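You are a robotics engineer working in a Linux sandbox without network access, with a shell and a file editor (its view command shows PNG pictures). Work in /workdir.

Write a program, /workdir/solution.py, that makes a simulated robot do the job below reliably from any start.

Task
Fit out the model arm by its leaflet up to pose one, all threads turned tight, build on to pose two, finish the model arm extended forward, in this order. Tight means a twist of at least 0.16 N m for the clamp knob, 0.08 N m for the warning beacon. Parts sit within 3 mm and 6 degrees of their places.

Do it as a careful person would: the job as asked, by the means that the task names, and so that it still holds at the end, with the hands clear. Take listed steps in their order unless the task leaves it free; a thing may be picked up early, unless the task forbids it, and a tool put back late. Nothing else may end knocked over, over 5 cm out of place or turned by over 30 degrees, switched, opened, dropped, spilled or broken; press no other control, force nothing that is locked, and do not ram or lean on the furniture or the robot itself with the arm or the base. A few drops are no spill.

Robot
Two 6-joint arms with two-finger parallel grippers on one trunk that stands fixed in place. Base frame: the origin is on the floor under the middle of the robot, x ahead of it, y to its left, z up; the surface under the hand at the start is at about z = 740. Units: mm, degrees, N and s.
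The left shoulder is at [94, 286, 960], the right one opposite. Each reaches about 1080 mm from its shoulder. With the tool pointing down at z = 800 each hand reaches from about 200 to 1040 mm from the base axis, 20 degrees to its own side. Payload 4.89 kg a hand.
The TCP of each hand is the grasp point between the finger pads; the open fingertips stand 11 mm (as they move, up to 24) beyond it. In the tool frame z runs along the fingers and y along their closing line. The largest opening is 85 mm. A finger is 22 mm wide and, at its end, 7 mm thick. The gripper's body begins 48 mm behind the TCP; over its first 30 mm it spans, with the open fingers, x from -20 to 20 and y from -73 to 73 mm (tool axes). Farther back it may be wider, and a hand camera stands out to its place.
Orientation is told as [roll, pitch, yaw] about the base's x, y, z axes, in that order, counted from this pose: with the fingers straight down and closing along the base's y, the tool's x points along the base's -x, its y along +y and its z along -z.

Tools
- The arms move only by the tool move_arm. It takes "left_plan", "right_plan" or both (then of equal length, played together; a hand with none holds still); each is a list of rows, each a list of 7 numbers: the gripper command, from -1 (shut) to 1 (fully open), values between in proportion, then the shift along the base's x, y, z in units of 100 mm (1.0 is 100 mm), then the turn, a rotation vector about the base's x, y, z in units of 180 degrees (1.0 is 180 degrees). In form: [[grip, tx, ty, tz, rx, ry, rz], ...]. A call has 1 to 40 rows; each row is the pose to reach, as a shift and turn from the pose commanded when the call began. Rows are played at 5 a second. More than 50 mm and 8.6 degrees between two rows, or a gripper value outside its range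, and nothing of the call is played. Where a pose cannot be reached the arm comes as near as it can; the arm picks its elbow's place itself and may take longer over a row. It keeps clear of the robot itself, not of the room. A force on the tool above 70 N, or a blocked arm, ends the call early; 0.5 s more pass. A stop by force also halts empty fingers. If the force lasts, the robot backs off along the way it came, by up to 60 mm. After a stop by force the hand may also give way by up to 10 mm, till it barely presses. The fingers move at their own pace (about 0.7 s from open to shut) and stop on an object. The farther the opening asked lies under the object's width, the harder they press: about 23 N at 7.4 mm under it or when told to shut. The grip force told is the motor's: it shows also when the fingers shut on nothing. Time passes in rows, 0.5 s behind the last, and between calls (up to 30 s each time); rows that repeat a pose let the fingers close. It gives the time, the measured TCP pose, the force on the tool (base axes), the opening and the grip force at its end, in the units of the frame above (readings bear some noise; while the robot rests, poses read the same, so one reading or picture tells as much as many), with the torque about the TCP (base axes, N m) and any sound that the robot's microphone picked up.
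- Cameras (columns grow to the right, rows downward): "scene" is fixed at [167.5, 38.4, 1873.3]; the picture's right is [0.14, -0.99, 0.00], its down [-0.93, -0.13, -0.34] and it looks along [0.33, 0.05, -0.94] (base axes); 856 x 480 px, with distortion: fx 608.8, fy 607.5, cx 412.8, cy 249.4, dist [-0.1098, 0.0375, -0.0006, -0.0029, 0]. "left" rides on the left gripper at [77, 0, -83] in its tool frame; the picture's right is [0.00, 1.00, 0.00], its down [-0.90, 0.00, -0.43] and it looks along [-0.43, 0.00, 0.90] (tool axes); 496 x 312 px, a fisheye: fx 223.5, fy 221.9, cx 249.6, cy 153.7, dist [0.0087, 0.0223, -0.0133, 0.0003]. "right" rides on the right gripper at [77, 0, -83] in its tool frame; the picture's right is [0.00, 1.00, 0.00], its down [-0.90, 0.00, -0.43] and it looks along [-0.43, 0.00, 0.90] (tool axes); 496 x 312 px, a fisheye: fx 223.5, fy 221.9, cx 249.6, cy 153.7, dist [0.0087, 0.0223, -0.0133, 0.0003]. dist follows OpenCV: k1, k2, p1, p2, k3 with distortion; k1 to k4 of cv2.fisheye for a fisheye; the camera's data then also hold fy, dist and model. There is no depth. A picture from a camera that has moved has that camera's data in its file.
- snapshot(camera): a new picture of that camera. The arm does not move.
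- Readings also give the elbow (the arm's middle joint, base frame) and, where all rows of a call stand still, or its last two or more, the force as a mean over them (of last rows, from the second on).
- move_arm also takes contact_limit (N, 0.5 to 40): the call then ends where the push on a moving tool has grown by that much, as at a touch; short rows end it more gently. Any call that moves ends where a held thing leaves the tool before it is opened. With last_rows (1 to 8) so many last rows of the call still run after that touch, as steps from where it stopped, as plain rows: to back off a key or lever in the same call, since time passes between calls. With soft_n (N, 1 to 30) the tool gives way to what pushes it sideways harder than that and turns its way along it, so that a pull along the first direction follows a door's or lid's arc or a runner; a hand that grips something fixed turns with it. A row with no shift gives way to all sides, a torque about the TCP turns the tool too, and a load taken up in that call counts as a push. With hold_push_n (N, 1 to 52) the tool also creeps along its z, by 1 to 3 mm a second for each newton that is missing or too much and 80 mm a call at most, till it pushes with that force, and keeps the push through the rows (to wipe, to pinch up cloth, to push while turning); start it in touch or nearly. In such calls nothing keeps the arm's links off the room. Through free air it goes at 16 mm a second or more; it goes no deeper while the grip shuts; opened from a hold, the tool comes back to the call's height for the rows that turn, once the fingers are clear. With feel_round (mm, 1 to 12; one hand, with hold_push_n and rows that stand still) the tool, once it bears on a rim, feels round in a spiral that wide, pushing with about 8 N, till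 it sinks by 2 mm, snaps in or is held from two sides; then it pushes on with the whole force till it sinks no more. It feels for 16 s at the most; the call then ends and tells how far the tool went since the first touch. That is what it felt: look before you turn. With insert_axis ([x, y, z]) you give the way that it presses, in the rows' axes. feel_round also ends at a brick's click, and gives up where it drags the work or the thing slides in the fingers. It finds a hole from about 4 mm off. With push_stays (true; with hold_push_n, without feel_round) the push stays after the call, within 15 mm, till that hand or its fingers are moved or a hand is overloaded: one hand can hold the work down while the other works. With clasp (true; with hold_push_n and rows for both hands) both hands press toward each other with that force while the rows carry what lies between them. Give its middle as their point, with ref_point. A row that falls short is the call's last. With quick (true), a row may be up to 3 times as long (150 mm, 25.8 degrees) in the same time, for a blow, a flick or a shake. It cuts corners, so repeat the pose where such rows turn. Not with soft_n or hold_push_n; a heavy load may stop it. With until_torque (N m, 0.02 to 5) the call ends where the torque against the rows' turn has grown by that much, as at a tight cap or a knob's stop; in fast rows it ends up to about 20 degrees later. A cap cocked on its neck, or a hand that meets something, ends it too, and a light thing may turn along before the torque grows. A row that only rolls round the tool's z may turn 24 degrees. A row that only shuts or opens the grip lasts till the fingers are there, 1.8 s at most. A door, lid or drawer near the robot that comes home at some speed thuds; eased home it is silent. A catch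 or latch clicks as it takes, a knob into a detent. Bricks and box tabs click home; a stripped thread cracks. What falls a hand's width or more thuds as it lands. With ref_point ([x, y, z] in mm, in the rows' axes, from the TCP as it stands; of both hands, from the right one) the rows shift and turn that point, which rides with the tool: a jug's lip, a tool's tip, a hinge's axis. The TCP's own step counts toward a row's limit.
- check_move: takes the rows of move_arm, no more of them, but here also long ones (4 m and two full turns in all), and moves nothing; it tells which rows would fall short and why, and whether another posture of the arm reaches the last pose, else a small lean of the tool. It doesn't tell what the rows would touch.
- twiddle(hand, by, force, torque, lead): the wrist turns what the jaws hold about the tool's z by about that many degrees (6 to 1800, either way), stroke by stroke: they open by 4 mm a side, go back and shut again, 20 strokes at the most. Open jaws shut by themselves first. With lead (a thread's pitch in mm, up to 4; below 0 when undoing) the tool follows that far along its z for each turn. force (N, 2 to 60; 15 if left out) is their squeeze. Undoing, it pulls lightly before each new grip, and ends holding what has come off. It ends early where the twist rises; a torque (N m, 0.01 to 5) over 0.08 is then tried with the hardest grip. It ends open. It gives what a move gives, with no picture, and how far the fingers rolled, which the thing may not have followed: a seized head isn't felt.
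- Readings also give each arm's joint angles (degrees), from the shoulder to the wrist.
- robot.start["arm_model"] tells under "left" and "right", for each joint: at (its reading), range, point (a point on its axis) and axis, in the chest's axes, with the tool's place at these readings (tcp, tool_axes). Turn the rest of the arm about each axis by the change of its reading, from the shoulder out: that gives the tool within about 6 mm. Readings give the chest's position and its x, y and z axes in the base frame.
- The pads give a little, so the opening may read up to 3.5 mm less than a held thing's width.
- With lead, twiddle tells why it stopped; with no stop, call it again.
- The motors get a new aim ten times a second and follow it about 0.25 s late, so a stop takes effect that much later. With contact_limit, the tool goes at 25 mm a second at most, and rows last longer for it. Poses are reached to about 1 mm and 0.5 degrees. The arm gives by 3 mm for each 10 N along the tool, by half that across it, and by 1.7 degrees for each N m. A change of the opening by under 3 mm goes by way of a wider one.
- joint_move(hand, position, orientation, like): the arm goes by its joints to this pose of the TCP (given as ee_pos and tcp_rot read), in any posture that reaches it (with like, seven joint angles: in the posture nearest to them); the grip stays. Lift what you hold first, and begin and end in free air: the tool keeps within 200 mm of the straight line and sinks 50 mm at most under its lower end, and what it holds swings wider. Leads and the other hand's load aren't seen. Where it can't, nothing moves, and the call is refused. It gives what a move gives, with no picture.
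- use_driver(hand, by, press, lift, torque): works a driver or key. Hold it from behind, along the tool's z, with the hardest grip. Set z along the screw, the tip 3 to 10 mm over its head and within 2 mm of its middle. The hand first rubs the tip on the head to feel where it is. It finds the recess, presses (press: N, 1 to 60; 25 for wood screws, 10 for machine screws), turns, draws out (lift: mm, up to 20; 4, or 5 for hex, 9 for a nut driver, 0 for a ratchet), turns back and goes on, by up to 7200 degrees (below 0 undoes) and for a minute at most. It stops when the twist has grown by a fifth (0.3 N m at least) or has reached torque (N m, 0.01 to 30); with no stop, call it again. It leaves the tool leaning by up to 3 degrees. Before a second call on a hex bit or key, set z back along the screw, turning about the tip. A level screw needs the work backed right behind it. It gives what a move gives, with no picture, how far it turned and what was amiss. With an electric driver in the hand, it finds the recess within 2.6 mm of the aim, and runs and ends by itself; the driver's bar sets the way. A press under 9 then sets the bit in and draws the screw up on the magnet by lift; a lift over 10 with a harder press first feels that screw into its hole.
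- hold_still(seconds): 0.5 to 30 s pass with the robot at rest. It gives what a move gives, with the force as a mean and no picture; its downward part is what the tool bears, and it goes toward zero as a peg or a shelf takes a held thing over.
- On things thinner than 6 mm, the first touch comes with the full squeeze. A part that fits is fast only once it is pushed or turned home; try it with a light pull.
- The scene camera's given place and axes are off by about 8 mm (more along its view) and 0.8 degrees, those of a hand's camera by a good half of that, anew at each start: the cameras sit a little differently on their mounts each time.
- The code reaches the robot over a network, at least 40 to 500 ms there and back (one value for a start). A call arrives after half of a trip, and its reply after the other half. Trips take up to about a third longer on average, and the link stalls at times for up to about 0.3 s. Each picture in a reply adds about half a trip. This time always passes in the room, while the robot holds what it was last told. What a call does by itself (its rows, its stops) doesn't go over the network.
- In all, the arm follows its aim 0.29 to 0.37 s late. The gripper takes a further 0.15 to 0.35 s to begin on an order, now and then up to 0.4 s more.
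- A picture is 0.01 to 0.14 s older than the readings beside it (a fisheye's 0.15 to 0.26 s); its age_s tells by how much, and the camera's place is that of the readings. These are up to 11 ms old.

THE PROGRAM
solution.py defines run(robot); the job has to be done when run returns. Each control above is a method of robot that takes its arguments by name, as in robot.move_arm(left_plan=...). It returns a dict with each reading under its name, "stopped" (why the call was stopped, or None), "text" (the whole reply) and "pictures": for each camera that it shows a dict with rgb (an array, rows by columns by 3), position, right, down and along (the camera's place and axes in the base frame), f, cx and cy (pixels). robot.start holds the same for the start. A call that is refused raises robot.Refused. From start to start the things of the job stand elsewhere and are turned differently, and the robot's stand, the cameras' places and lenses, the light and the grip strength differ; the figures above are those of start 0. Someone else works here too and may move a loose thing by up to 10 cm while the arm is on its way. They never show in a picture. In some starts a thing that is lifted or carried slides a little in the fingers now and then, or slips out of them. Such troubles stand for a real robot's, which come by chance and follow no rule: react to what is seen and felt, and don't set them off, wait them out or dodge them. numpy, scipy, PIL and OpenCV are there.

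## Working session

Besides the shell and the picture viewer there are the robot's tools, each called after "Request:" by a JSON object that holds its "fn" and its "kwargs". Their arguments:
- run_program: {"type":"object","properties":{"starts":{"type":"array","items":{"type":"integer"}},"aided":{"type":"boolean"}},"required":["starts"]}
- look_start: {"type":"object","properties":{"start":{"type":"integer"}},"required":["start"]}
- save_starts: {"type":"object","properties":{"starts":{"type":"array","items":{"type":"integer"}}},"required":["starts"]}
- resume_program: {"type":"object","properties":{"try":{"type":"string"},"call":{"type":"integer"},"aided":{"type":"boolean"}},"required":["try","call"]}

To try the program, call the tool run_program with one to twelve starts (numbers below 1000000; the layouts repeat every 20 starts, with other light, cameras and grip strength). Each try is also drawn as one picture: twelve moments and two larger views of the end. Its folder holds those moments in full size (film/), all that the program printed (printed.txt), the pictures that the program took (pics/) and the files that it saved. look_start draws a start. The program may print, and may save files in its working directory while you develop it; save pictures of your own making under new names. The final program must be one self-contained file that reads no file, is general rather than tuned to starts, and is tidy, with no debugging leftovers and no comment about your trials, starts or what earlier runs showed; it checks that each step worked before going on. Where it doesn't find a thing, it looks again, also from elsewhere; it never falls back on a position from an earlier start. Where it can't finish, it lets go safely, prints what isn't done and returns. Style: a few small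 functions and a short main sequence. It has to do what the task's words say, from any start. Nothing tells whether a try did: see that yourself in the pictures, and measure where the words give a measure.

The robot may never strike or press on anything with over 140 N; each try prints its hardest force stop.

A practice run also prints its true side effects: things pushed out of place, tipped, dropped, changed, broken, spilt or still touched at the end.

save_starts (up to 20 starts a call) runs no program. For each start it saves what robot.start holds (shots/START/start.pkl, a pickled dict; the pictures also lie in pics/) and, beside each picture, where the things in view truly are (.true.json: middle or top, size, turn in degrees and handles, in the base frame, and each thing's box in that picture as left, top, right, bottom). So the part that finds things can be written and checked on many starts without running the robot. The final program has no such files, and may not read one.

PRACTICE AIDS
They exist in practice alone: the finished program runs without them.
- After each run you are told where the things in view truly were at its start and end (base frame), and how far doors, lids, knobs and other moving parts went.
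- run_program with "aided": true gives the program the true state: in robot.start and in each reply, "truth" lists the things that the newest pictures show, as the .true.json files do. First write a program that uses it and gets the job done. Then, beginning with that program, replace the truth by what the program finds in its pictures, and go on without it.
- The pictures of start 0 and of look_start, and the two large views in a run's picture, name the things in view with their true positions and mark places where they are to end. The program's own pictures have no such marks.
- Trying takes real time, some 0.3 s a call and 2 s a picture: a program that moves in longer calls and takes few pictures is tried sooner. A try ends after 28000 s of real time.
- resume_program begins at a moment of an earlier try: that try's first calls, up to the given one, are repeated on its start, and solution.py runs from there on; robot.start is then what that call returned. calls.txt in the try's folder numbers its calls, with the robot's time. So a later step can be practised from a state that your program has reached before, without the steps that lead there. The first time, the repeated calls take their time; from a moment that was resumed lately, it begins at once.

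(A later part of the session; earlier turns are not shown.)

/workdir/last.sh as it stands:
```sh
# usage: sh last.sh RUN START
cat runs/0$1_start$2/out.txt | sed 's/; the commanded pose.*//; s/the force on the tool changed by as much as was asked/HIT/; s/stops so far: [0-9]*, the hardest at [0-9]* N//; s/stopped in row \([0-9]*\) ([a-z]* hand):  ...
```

```bash
cd /workdir && sed -n 1420,1792p solution.py
```

```text
            views += self.overview(lines=(800, 400))
            base = spot_base(world, views)
        if base is None:
            raise Trouble("the model arm is nowhere to be seen")
        world.base = base
        calibrate(world, views, (6, 4, 3, 2), joint_spread=HELD)
        map_clutter(world, views)
        spot_parts(world, views)
        for hand in reversed(self.hands):
            side = hand.arm.sign
            for height, aside, pitch, yaw in ((190, 0, -60, 0), (50, 0, -40, 0), (10, 90, -30, -60), (10, 90, 10, -30)):
                target = carry(world.base, [(0, 25 + aside * side, height)])[0]
                views.append(self.use(hand).look_at(target, pitch, yaw * side, distance=190))
        calibrate(world, views, (4, 3, 2), joint_spread=1)
        if calibrate(world, views, (4, 3, 2, 1.5, 1.5), joint_spread=1) < 0.5:
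            raise Trouble("the model arm does not look as it should")

    def find_again(self, part):
        """Look over the table anew for all loose parts, from other places too if this one doesn't show."""
        views = []
        for lines in ((700, 500), (790, 400)):
            views += self.overview(lines)
            spot_parts(self.world, views)
            if part.pose is not None:
                return
            part.dropped = True
        raise Trouble(f"the {part.name} is nowhere to be seen")

    def inspect(self, target):
        """Views of a place on the model from above and from the front; they also give its joint angles."""
        views = [self.hand.look_at(target, -10), self.hand.look_at(target, -50, distance=170)]
        measure_joints(self.world, views)
        return views

    def check_seat(self, part, fast):
        """See whether the part is home on its seat, stands off it or is gone, and note which."""
        self.unchecked, part.fitted, part.perched = (part, fast), True, False
        views = self.inspect(self.world.seat(part)[:3, 3])
        self.unchecked, proud = None, measure_seated(self.world, part, views)
        part.fitted = fast and proud is not None and proud < 2
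        if not part.fitted:
            measure_joints(self.world, views)
            if proud is not None and proud > -2.5:
                part.pose, part.perched = self.world.seat(part) @ frame((0, 0, proud)), True
            else:
                self.world.lose(part)


# ---------------------------------------------------------------- taking a part and letting it go

def tell_ends(hand, part, view):
    """Only its bore tells the ends of a knob or an encoder apart: look at one of them, if this view doesn't."""
    x, y, z = part.pose[:3, 2]
    if abs(z) < 0.5:
        view = hand.look_at(part.place, -35, (np.degrees(np.arctan2(y, x)) + 90) % 180 - 90, 165, part)
    ways = part.pose, part.pose @ frame(2 * part.centre, (180, 0, 0))
    facing, averted = sorted(ways, key=lambda pose: pose[:3, 2] @ (view.eye - part.place))
    part.pose = facing if shows_bore(view, facing) else averted


def size_up(bench, part, aside):
    """Measure the part from above with the hand that is to take it, and from the side if need be; gives the views."""
    world, place = bench.world, part.place
    move = choose_move(bench.hands, part, aside)
    hand = bench.use(move[0] if move else bench.hands[int(place[1] < 0)])
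    views = [hand.look_at(place, 10, distance=165, part=part)]
    if not part.dropped:
        search_loose(world, part, views)
    if part.dropped or measure_loose(world, part, views) < 0.64:
        views.insert(0, hand.look_at(place, -25, -60 * hand.arm.sign, 165, part))
        search_loose(world, part, views, part.rests)
        if measure_loose(world, part, views) < 0.64:
            part.pose = None
            part.not_at.append(place)
            raise Trouble(f"the {part.name} is not where it was")
    if part.plain:
        tell_ends(hand, part, views[-1])
    return views


def still_there(hand, part, views):
    """Measure the part once more in the shade of the open fingers, unless other things hide it there."""
    view = hand.look()
    covered = hidden(hand.world.bodies(part), view.eye, carry(part.pose, part.corners)).mean()
    return covered > 0.2 or measure_loose(hand.world, part, [*views, view]) > 0.5


def take(hand, part, grip, views=()):
    """Come down on the part and grip it. Given views of it, first see that it is still there."""
    width = part.width(grip[1, :3])
    hand.open(width + SPARE)
    hand.travel(backed(part.pose @ np.linalg.inv(grip), APPROACH))
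    touched = hand.follow([part.pose @ np.linalg.inv(grip)], contact_limit=6)
    if not touched and (not views or still_there(hand, part, views)):
        tool = part.pose @ np.linalg.inv(grip)
        hand.follow([tool])
        hand.open(0)
        if abs(hand.gap - width) < 3.5:
            hand.held, hand.grip = part, shifted(grip, (np.linalg.inv(hand.pose) @ tool)[:3, 3] * (1, 0, 1))
            return
        if hand.gap > width:  # it stands on an edge: tip it over
            hand.follow([shifted(hand.goal, 10 * UP) @ frame(turn=(20, 0, 0))], contact_limit=8)
    hand.open(width + SPARE)
    hand.follow([backed(hand.pose, APPROACH)])
    part.bad_grasps.append(part.pose @ np.linalg.inv(grip))
    part.pose, part.perched = None, False
    raise Trouble(f"the {part.name} was not between the fingers")


def pick_up(bench, part, aside=False):
    """Measure the part, grip it and lift it. Gives the grip and the turn that it is to have on its seat, if any."""
    views = size_up(bench, part, aside)
    hand, grip, turn = need_move(bench.hands, part, aside)
    take(bench.use(hand), part, grip, views)
    hand.go([backed(hand.goal, APPROACH)])
    return grip, turn


def check_held(hand):
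    """Make sure that the part is still in the fingers, and follow it if it slid."""
    view = hand.look()
    if not hand.holding:
        raise Trouble(f"the {hand.held.name} slipped out of the fingers")
    hand.grip = measure_held(hand.held, hand.grip, view)


def leave(hand, way_out):
    """Open the fingers and draw them off the part."""
    part, hand.held = hand.held, None
    hand.open(part.width(hand.grip[1, :3]) + LOOSE)
    hand.follow([shifted(hand.pose, way_out * APPROACH)])


def lay_down(hand):
    """Put the held part on a free spot of the table."""
    part, pose = hand.held, choose_rest(hand)
    hand.travel(shifted(pose @ np.linalg.inv(hand.grip), UP * APPROACH))
    check_held(hand)
    tool = pose @ np.linalg.inv(hand.grip)
    if not hand.follow([shifted(tool, UP * 5)], contact_limit=4):
        hand.follow([shifted(tool, -2 * UP)], step=1, contact_limit=3)
    part.pose, part.perched = part.resting(pose, hand.world.table), False
    part.moves += 1
    leave(hand, UP)


def free_hand(bench):
    """After trouble, put down what the hand still holds, or see what has become of the part that left it."""
    hand, part = bench.hand, bench.hand.held
    if bench.unchecked:
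        bench.check_seat(*bench.unchecked)
    elif hand.holding:
        lay_down(hand)
        bench.inspect(bench.world.seat(part)[:3, 3])
    elif part:
        hand.held = None
        bench.world.lose(part)
        if distance_between(hand.pose @ hand.grip, bench.world.seat(part)) < APPROACH + 15:
            bench.check_seat(part, fast=False)
        if not part.perched:
            bench.find_again(part)


# ---------------------------------------------------------------- putting a part on

def sight_seat(hand, tool):
    """Measure the held part's seat, with the hand turned as it will be there, so that errors cancel."""
    world, part = hand.world, hand.held
    seat, bodies, views = world.seat(part), world.bodies(part), []
    marks = carry(seat, np.c_[circle(14, 8), np.full(8, part.depth + 1)])
    approach = shifted(tool, APPROACH * seat[:3, 2])
    hand.travel(approach)
    for side in (-1, 1):
        offsets = grid((-30, 0, -55, 30), (30 * side, 55 * side, 0), (10, -20, -50))
        poses = approach @ shifted(np.eye(4), offsets)
        covered = [hidden([*bodies, (pose, gripper_solids(hand.gap)), (pose @ hand.grip, part.solids)],
                          (pose @ CAMERA_MOUNT)[:3, 3], marks).sum() for pose in poses]
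        room, slack = hand.room(poses, hand.gap, bodies)
        costs = 20 * np.array(covered) + distance_between(poses, tool) - 0.8 * abs(offsets[:, 1]).clip(0, 35)
        path = hand.reach_any([poses[k] for k in costs.argsort() if room[k].min() > 12 and slack[k] > 0][:4])
        if path is not None:
            views.append(hand.look())
            views[-1].load = [(views[-1].tool @ hand.grip, part.solids)]
            hand.go([*path[::-1], approach])
    return measure_seat(world, part, views)


def standing_off(hand, seat):
    return (hand.pose @ hand.grip - seat)[:3, 3] @ seat[:3, 2]


def feelings(part):
    """Where round its seat to try a part. On the wrist it is mostly the height that is in doubt."""
    if part.link == "wrist":
        return [(0, -0.3), (0, -1.7), (0, 1), (0, -3), (1.3, -1), (-1.3, -1), (1.3, 0.4), (-1.3, 0.4), (0, 2.4)]
    return [(0, 0), (0, 0), *(circle(2.4, 8) if part.misses % 2 else circle(1.2, 6))]


def engage(hand, seat):
    """Set the held part on its peg or into its socket, feeling round for it with light touches; gives the seat."""
    part, across, way_out = hand.held, hand.world.seat(hand.held)[:3, :2], seat[:3, 2]
    touch, sag = (2.5, 0.3) if part.link == "wrist" else (6.5, 0.0)  # so far out, the model gives way to each touch

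    def tool(height, aside=(0, 0)):
        return shifted(seat @ np.linalg.inv(hand.grip), height * way_out + across @ aside)

    def depth():
        return part.depth - standing_off(hand, seat)

    hand.go([tool(APPROACH), tool(part.depth + 14)])
    check_held(hand)
    hand.follow([tool(part.depth + 7), tool(part.depth + 3)], step=4, contact_limit=4)
    for aside in feelings(part):
        seat = shifted(seat, -sag * UP)
        hand.follow([tool(part.depth + 1.5, aside), tool(part.depth - 4.5, aside)], step=0.6, contact_limit=touch)
        if 0.5 < depth() < 2.6:  # caught in the chamfer
            hand.follow([shifted(hand.pose, -3.5 * way_out)], step=0.6, contact_limit=touch + 4)
        if not hand.holding:
            break
        if depth() > (1.8 if part.torque else 2.6):
            return seat
        if sag:
            seat = shifted(seat, -depth() * way_out)
        hand.follow([shifted(hand.pose, 3 * way_out)])
    hand.follow([tool(APPROACH)])
    part.misses += 1
    raise Trouble(f"the {part.name} does not go on")


def press_home(hand, seat):
    """Push the part on, harder each time, till it clicks; failing that, it must stand a light pull."""
    part, way_out = hand.held, seat[:3, 2]
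    for force in (8, 13, 22):
        way = standing_off(hand, seat) + force / 4
        hand.follow([shifted(hand.goal, -way * way_out)], step=1, contact_limit=force)
        if any("snap" in sound for sound in hand.sounds):
            return True
    hand.follow([hand.pose])
    if hand.follow([shifted(hand.pose, 6 * way_out)], step=0.6, contact_limit=8):
        return True
    hand.follow([shifted(hand.pose, APPROACH * way_out)])
    raise Trouble(f"the {part.name} does not click home")


def tighten(hand, seat, grip):
    """Run the part down its thread in a grip so light that it slips at the end, then twist it; tells if it is tight."""
    part, width = hand.held, hand.gap
    run = np.clip(standing_off(hand, seat), 0.1, part.depth - LEAD_IN)
    hand.follow([shifted(hand.goal, -UP * (standing_off(hand, seat) - run + 1))], step=0.6, contact_limit=3)
    hand.open(width + LOOSE)
    angles = np.linspace(0, STROKE, 6)
    for height in np.arange(run, 0, -PITCH * STROKE / 360):
        start = shifted(seat @ np.linalg.inv(grip), UP * height)
        if hand.play(np.array([start @ spin(angle) for angle in (0, *angles, *angles[::-1])]),
                     [hand.opening] + [width - 2] * 6 + [hand.opening] * 6):
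            hand.open(hand.opening)
            hand.go(hand.arm.sweep(hand.pose, start))
    for _ in range(int(run / PITCH * 360 / STROKE) + 5):
        stopped = hand.call("twiddle", hand=hand.side, by=STROKE, force=25, torque=part.torque, lead=PITCH)
        if stopped:
            return "twist" in stopped
        hand.go(hand.arm.sweep(hand.pose, start))
    return False


def fit_part(bench, part):
    """Bring the part onto its seat and drive it home; one that lies badly is only laid down better."""
    if part.perched:
        hand, grip, _ = need_move(bench.hands, part)
        take(bench.use(hand), part, grip)
        seat = bench.world.seat(part)
    else:
        grip, turn = pick_up(bench, part)
        hand = bench.hand
        if turn is None:
            return lay_down(hand)
        seat = sight_seat(hand, bench.world.seat(part) @ turn @ np.linalg.inv(hand.grip)) @ turn
        hand.sounds.clear()
        seat = engage(hand, seat)
    fast = tighten(hand, seat, grip) if part.torque else press_home(hand, seat)
    leave(hand, seat[:3, 2])
    bench.check_seat(part, fast)
    if not part.fitted:
        raise Trouble(f"the {part.name} is not home")


def turn_joint(bench, joint, angle):
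    """Take the link beyond the joint and swing it to the angle."""
    world, link = bench.world, HOLDS[joint][0]
    if abs(world.angles[joint] - angle) < 20:  # a small error may have been misjudged from afar
        bench.inspect(world.links()[link][:3, 3])
        if abs(world.angles[joint] - angle) < NEAR_ENOUGH:
            return
    hand, hold, width = choose_hold(bench.hands, joint, angle)
    tool = world.links()[link] @ hold
    bench.use(hand).open(width + SPARE)
    hand.travel(backed(tool, APPROACH))
    if not hand.follow([tool], contact_limit=8):
        hand.open(0)
        stages = np.linspace(world.angles[joint], angle + np.copysign(1.5, angle - world.angles[joint]), 30)
        hand.follow([world.links(**{joint: stage})[link] @ hold for stage in stages], step=8, turn=3)
        world.angles[joint] += turn_between(tool, hand.pose) @ world.links()[joint][:3, :3] @ JOINTS[joint][1]
        hand.open(width + SPARE)
    hand.follow([backed(hand.pose, APPROACH)])
    bench.inspect(world.links()[link][:3, 3])


# ---------------------------------------------------------------- the job

STEPS = ["rear clamp knob", "front clamp knob", "red motor", "stop button", "warning beacon", ("waist", 0),
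         "yellow motor", "white encoder", ("shoulder", 60), "green motor", "orange encoder",  # pose one
         ("elbow", 60), "blue motor",  # pose two
         ("wrist", -30), "force sensor", "model hand"]  # extended forward
ATTEMPTS = 12  # at each step


def undone(world, steps):
    """What these steps ask for and isn't so: joints to turn, then parts to fit."""
    pose = {**START_POSE, **dict(step for step in steps if step not in world.parts)}
    return ([(joint, angle) for joint, angle in pose.items() if abs(world.angles[joint] - angle) >= NEAR_ENOUGH]
            + [step for step in steps if step in world.parts and not world.parts[step].fitted])


def work_on(bench, step):
    """Fit a part or turn a joint, unless something has to be moved aside first."""
    world, part = bench.world, bench.world.parts.get(step)
    if part and part.pose is None:
        bench.find_again(part)
    obstacles = in_the_way(bench.hands, part) if part else world.in_the_lane() if step[0] == "shoulder" else []
    movable = next((other for other in obstacles if choose_move(bench.hands, other, aside=True)), None)
    if movable:
        pick_up(bench, movable, aside=True)
        lay_down(bench.hand)
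    elif part:
        fit_part(bench, part)
    else:
        turn_joint(bench, *step)


def work_through(bench, steps):
    """Do and redo the steps till they all hold."""
    for _ in range(ATTEMPTS):
        try:
            free_hand(bench)
            if undone(bench.world, steps):
                work_on(bench, undone(bench.world, steps)[0])
            if not undone(bench.world, steps):
                return
        except Trouble as trouble:
            print(f"Trying again: {trouble}.")
    raise Trouble("one step does not work out")


def withdraw(bench):
    """Put down what is still held and take the hand away from the model."""
    for action in (lambda: free_hand(bench), bench.hand.park) * 2:
        try:
            action()
        except Trouble as trouble:
            print(f"While withdrawing: {trouble}.")


def run(robot):
    bench = Bench(robot)
    try:
        bench.survey()
        for count in range(len(STEPS)):
            work_through(bench, STEPS[:count + 1])
    except Trouble as trouble:
        print(f"Giving up: {trouble}.")
    withdraw(bench)
    left = undone(bench.world, STEPS)
    print(f"Not done: {left}" if left else "The model arm is finished.")
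```

```bash
cd /workdir && sh last.sh 28 56 | grep -n -i "red\|DROP\|PRINT" | cut -c1-200 | head -70; echo; sh last.sh 28 57 | grep -n -i "knob\|DROP\|PRINT" | cut -c1-200 | head -50
```

```text
1: 30 41 spot_parts rea:502,443,t0 fro:573,214,t0 red:439,64,t0 sto:727,-189,t0 war:640,454,t0 yel:620,294,t90 whi:506,45,t0 gre:599,154,t90 ora:758,-131,t0 blu:625,-16,t90 for:629,-82,t0 mod:753,-67,
26: 175 411 take == red motor left [0 -15 -43] gap 34.9
27: 177 416 DROP red motor at [719 193 904]
28: 179 420 PRINT Trying again: rehearsed drop.
30: 185 428 seated red motor None err [21.5 -48.2 13.6] y-63 t126
32: 212 466 spot_parts red:665,286,t90 sto:727,-187,t0 war:637,455,t0 yel:619,295,t90 whi:508,45,t0 gre:600,155,t90 ora:758,-131,t0 blu:626,-16,t90 for:630,-82,t0 mod:752,-67,t0
33: 219 486 REST red motor own 90 true 126 [698.0, 243.0, 773.0] -63.0
35: 219 486 PRINT Trying again: the red motor is not where it was.
36: 246 524 spot_parts red:664,284,t90 sto:729,-190,t0 war:639,455,t0 yel:621,298,t90 whi:507,46,t0 gre:599,153,t90 ora:756,-132,t0 blu:626,-13,t90 for:629,-83,t0 mod:753,-64,t0
37: 253 542 REST red motor own 90 true 126 [698.0, 243.0, 773.0] -63.0
39: 253 542 PRINT Trying again: the red motor is not where it was.
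40: 280 580 spot_parts red:666,285,t90 sto:729,-189,t0 war:639,454,t0 yel:616,292,t90 whi:508,45,t0 gre:600,156,t90 ora:759,-131,t0 blu:623,-18,t90 for:629,-82,t0 mod:752,-67,t0
41: 287 599 REST red motor own 90 true 126 [698.0, 243.0, 773.0] -63.0
43: 287 599 PRINT Trying again: the red motor is not where it was.
44: 314 637 spot_parts red:None sto:727,-187,t0 war:640,454,t0 yel:617,292,t90 whi:508,46,t0 gre:602,158,t90 ora:758,-132,t0 blu:625,-13,t90 for:630,-83,t0 mod:752,-65,t0
45: 341 682 spot_parts red:None sto:727,-190,t0 war:640,454,t0 yel:617,292,t90 whi:508,46,t0 gre:602,158,t90 ora:759,-132,t0 blu:625,-13,t90 for:630,-83,t0 mod:755,-66,t0
46: 341 682 PRINT Trying again: the red motor is nowhere to be seen.
47: 368 727 spot_parts red:None sto:727,-188,t0 war:639,455,t0 yel:620,296,t90 whi:508,45,t0 gre:600,156,t90 ora:759,-133,t0 blu:626,-13,t90 for:628,-83,t0 mod:754,-65,t0
48: 395 771 spot_parts red:None sto:729,-189,t0 war:642,455,t0 yel:620,296,t90 whi:508,45,t0 gre:600,156,t90 ora:759,-131,t0 blu:626,-16,t90 for:628,-83,t0 mod:753,-66,t0
49: 395 771 PRINT Trying again: the red motor is nowhere to be seen.
50: 422 815 spot_parts red:None sto:727,-187,t0 war:640,454,t0 yel:618,295,t90 whi:508,46,t0 gre:599,153,t90 ora:758,-131,t0 blu:626,-15,t90 for:630,-82,t0 mod:755,-67,t0
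51: 449 859 spot_parts red:None sto:728,-187,t0 war:640,454,t0 yel:618,295,t90 whi:508,46,t0 gre:599,153,t90 ora:757,-132,t0 blu:621,-19,t90 for:627,-82,t0 mod:753,-66,t0
52: 449 859 PRINT Trying again: the red motor is nowhere to be seen.
53: 476 903 spot_parts red:None sto:727,-187,t0 war:638,454,t0 yel:620,295,t90 whi:507,46,t0 gre:599,153,t90 ora:758,-131,t0 blu:621,-18,t90 for:628,-82,t0 mod:752,-64,t0
54: 503 947 spot_parts red:None sto:726,-187,t0 war:638,454,t0 yel:620,295,t90 whi:507,46,t0 gre:599,153,t90 ora:759,-132,t0 blu:621,-18,t90 for:628,-82,t0 mod:753,-64,t0
55: 503 947 PRINT Trying again: the red motor is nowhere to be seen.
56: 530 990 spot_parts red:None sto:727,-188,t0 war:637,452,t0 yel:620,295,t90 whi:508,48,t0 gre:599,158,t90 ora:758,-132,t0 blu:622,-19,t90 for:628,-82,t0 mod:753,-66,t0
57: 557 1034 spot_parts red:None sto:728,-188,t0 war:640,452,t0 yel:620,295,t90 whi:508,48,t0 gre:599,158,t90 ora:758,-131,t0 blu:622,-19,t90 for:628,-82,t0 mod:752,-65,t0
58: 557 1034 PRINT Trying again: the red motor is nowhere to be seen.
59: 584 1077 spot_parts red:None sto:727,-187,t0 war:639,455,t0 yel:620,295,t90 whi:507,47,t0 gre:599,153,t90 ora:758,-132,t0 blu:626,-15,t90 for:628,-82,t0 mod:753,-66,t0
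60: 611 1122 spot_parts red:None sto:729,-188,t0 war:639,455,t0 yel:620,295,t90 whi:507,47,t0 gre:599,153,t90 ora:758,-133,t0 blu:622,-18,t90 for:628,-82,t0 mod:752,-65,t0
61: 611 1122 PRINT Trying again: the red motor is nowhere to be seen.
62: 638 1165 spot_parts red:None sto:728,-188,t0 war:639,454,t0 yel:620,297,t90 whi:507,45,t0 gre:600,155,t90 ora:759,-133,t0 blu:626,-14,t90 for:630,-83,t0 mod:752,-66,t0
63: 665 1209 spot_parts red:None sto:727,-188,t0 war:639,454,t0 yel:620,297,t90 whi:507,45,t0 gre:600,155,t90 ora:759,-133,t0 blu:626,-14,t90 for:630,-83,t0 mod:753,-64,t0
64: 665 1209 PRINT Trying again: the red motor is nowhere to be seen.
65: 692 1252 spot_parts red:None sto:729,-188,t0 war:640,453,t0 yel:616,293,t90 whi:508,45,t0 gre:599,152,t90 ora:759,-133,t0 blu:624,-15,t90 for:629,-82,t0 mod:752,-66,t0
66: 719 1298 spot_parts red:None sto:727,-189,t0 war:640,453,t0 yel:616,293,t90 whi:508,45,t0 gre:599,152,t90 ora:757,-132,t0 blu:624,-15,t90 for:629,-82,t0 mod:753,-66,t0
67: 719 1298 PRINT Trying again: the red motor is nowhere to be seen.
68: 719 1298 SKIP red motor
116: 916 1685 DROP model hand at [499 178 832]
117: 918 1688 PRINT Trying again: rehearsed drop.
118: 945 1727 spot_parts red:None gre:601,158,t90 ora:459,107,t0 blu:625,-15,t90 for:630,-82,t0 mod:492,209,t0

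6: 65 108 take == rear clamp knob left [0 0 0] gap 27.3
7: 67 111 DROP rear clamp knob at [528 147 824]
8: 69 114 PRINT Trying again: rehearsed drop.
10: 75 120 seated rear clamp knob None err [73.4 17.8 -26.9] y108 t0
13: 108 184 REST rear clamp knob own 0 true 0 [424.0, 49.0, 750.0] 41.0
16: 116 202 take == rear clamp knob left [-0 -0 -0] gap 27.3
24: 162 336 seated rear clamp knob 0.18 err [0.4 -0.2 0.1] y51 t0
25: 169 349 REST front clamp knob own 90 true 0 [551.0, 150.0, 785.0] 108.0
29: 178 371 PRINT Trying again: the front clamp knob was not between the fingers.
31: 212 432 REST front clamp knob own 90 true 0 [551.0, 150.0, 785.0] 108.0
35: 221 453 PRINT Trying again: the front clamp knob was not between the fingers.
37: 255 513 REST front clamp knob own 90 true 0 [551.0, 150.0, 785.0] 108.0
39: 255 513 PRINT Trying again: the front clamp knob is not where it was.
41: 289 572 REST front clamp knob own 90 true 0 [551.0, 150.0, 785.0] 108.0
44: 292 578 PRINT Trying again: no grip takes the front clamp knob.
45: 298 588 REST front clamp knob own 90 true 0 [551.0, 150.0, 785.0] 108.0
48: 301 593 PRINT Trying again: no grip takes the front clamp knob.
49: 307 605 REST front clamp knob own 90 true 0 [551.0, 150.0, 785.0] 108.0
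51: 307 605 PRINT Trying again: the front clamp knob is not where it was.
53: 341 665 REST front clamp knob own 90 true 0 [551.0, 150.0, 785.0] 108.0
57: 350 687 PRINT Trying again: the front clamp knob was not between the fingers.
59: 384 747 REST front clamp knob own 90 true 0 [551.0, 150.0, 785.0] 108.0
62: 387 752 PRINT Trying again: no grip takes the front clamp knob.
63: 393 764 REST front clamp knob own 0 true 0 [551.0, 150.0, 785.0] 108.0
65: 393 764 PRINT Trying again: the front clamp knob is not where it was.
67: 426 826 REST front clamp knob own 0 true 0 [624.0, 168.0, 758.0] 51.0
69: 426 826 PRINT Trying again: the front clamp knob is not where it was.
71: 459 882 REST front clamp knob own 90 true 0 [551.0, 150.0, 785.0] 108.0
75: 467 898 PRINT Trying again: the front clamp knob was not between the fingers.
77: 501 957 REST front clamp knob own 90 true 0 [551.0, 150.0, 785.0] 108.0
81: 509 973 PRINT Trying again: the front clamp knob was not between the fingers.
82: 509 973 SKIP front clamp knob
86: 522 998 DROP red motor at [558 235 833]
87: 524 1001 PRINT Trying again: rehearsed drop.
104: 604 1142 DROP stop button at [649 -236 819]
105: 606 1145 PRINT Trying again: rehearsed drop.
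110: 649 1224 PRINT Trying again: the stop button was not between the fingers.
126: 723 1363 PRINT Trying again: the stop button does not go on.
```

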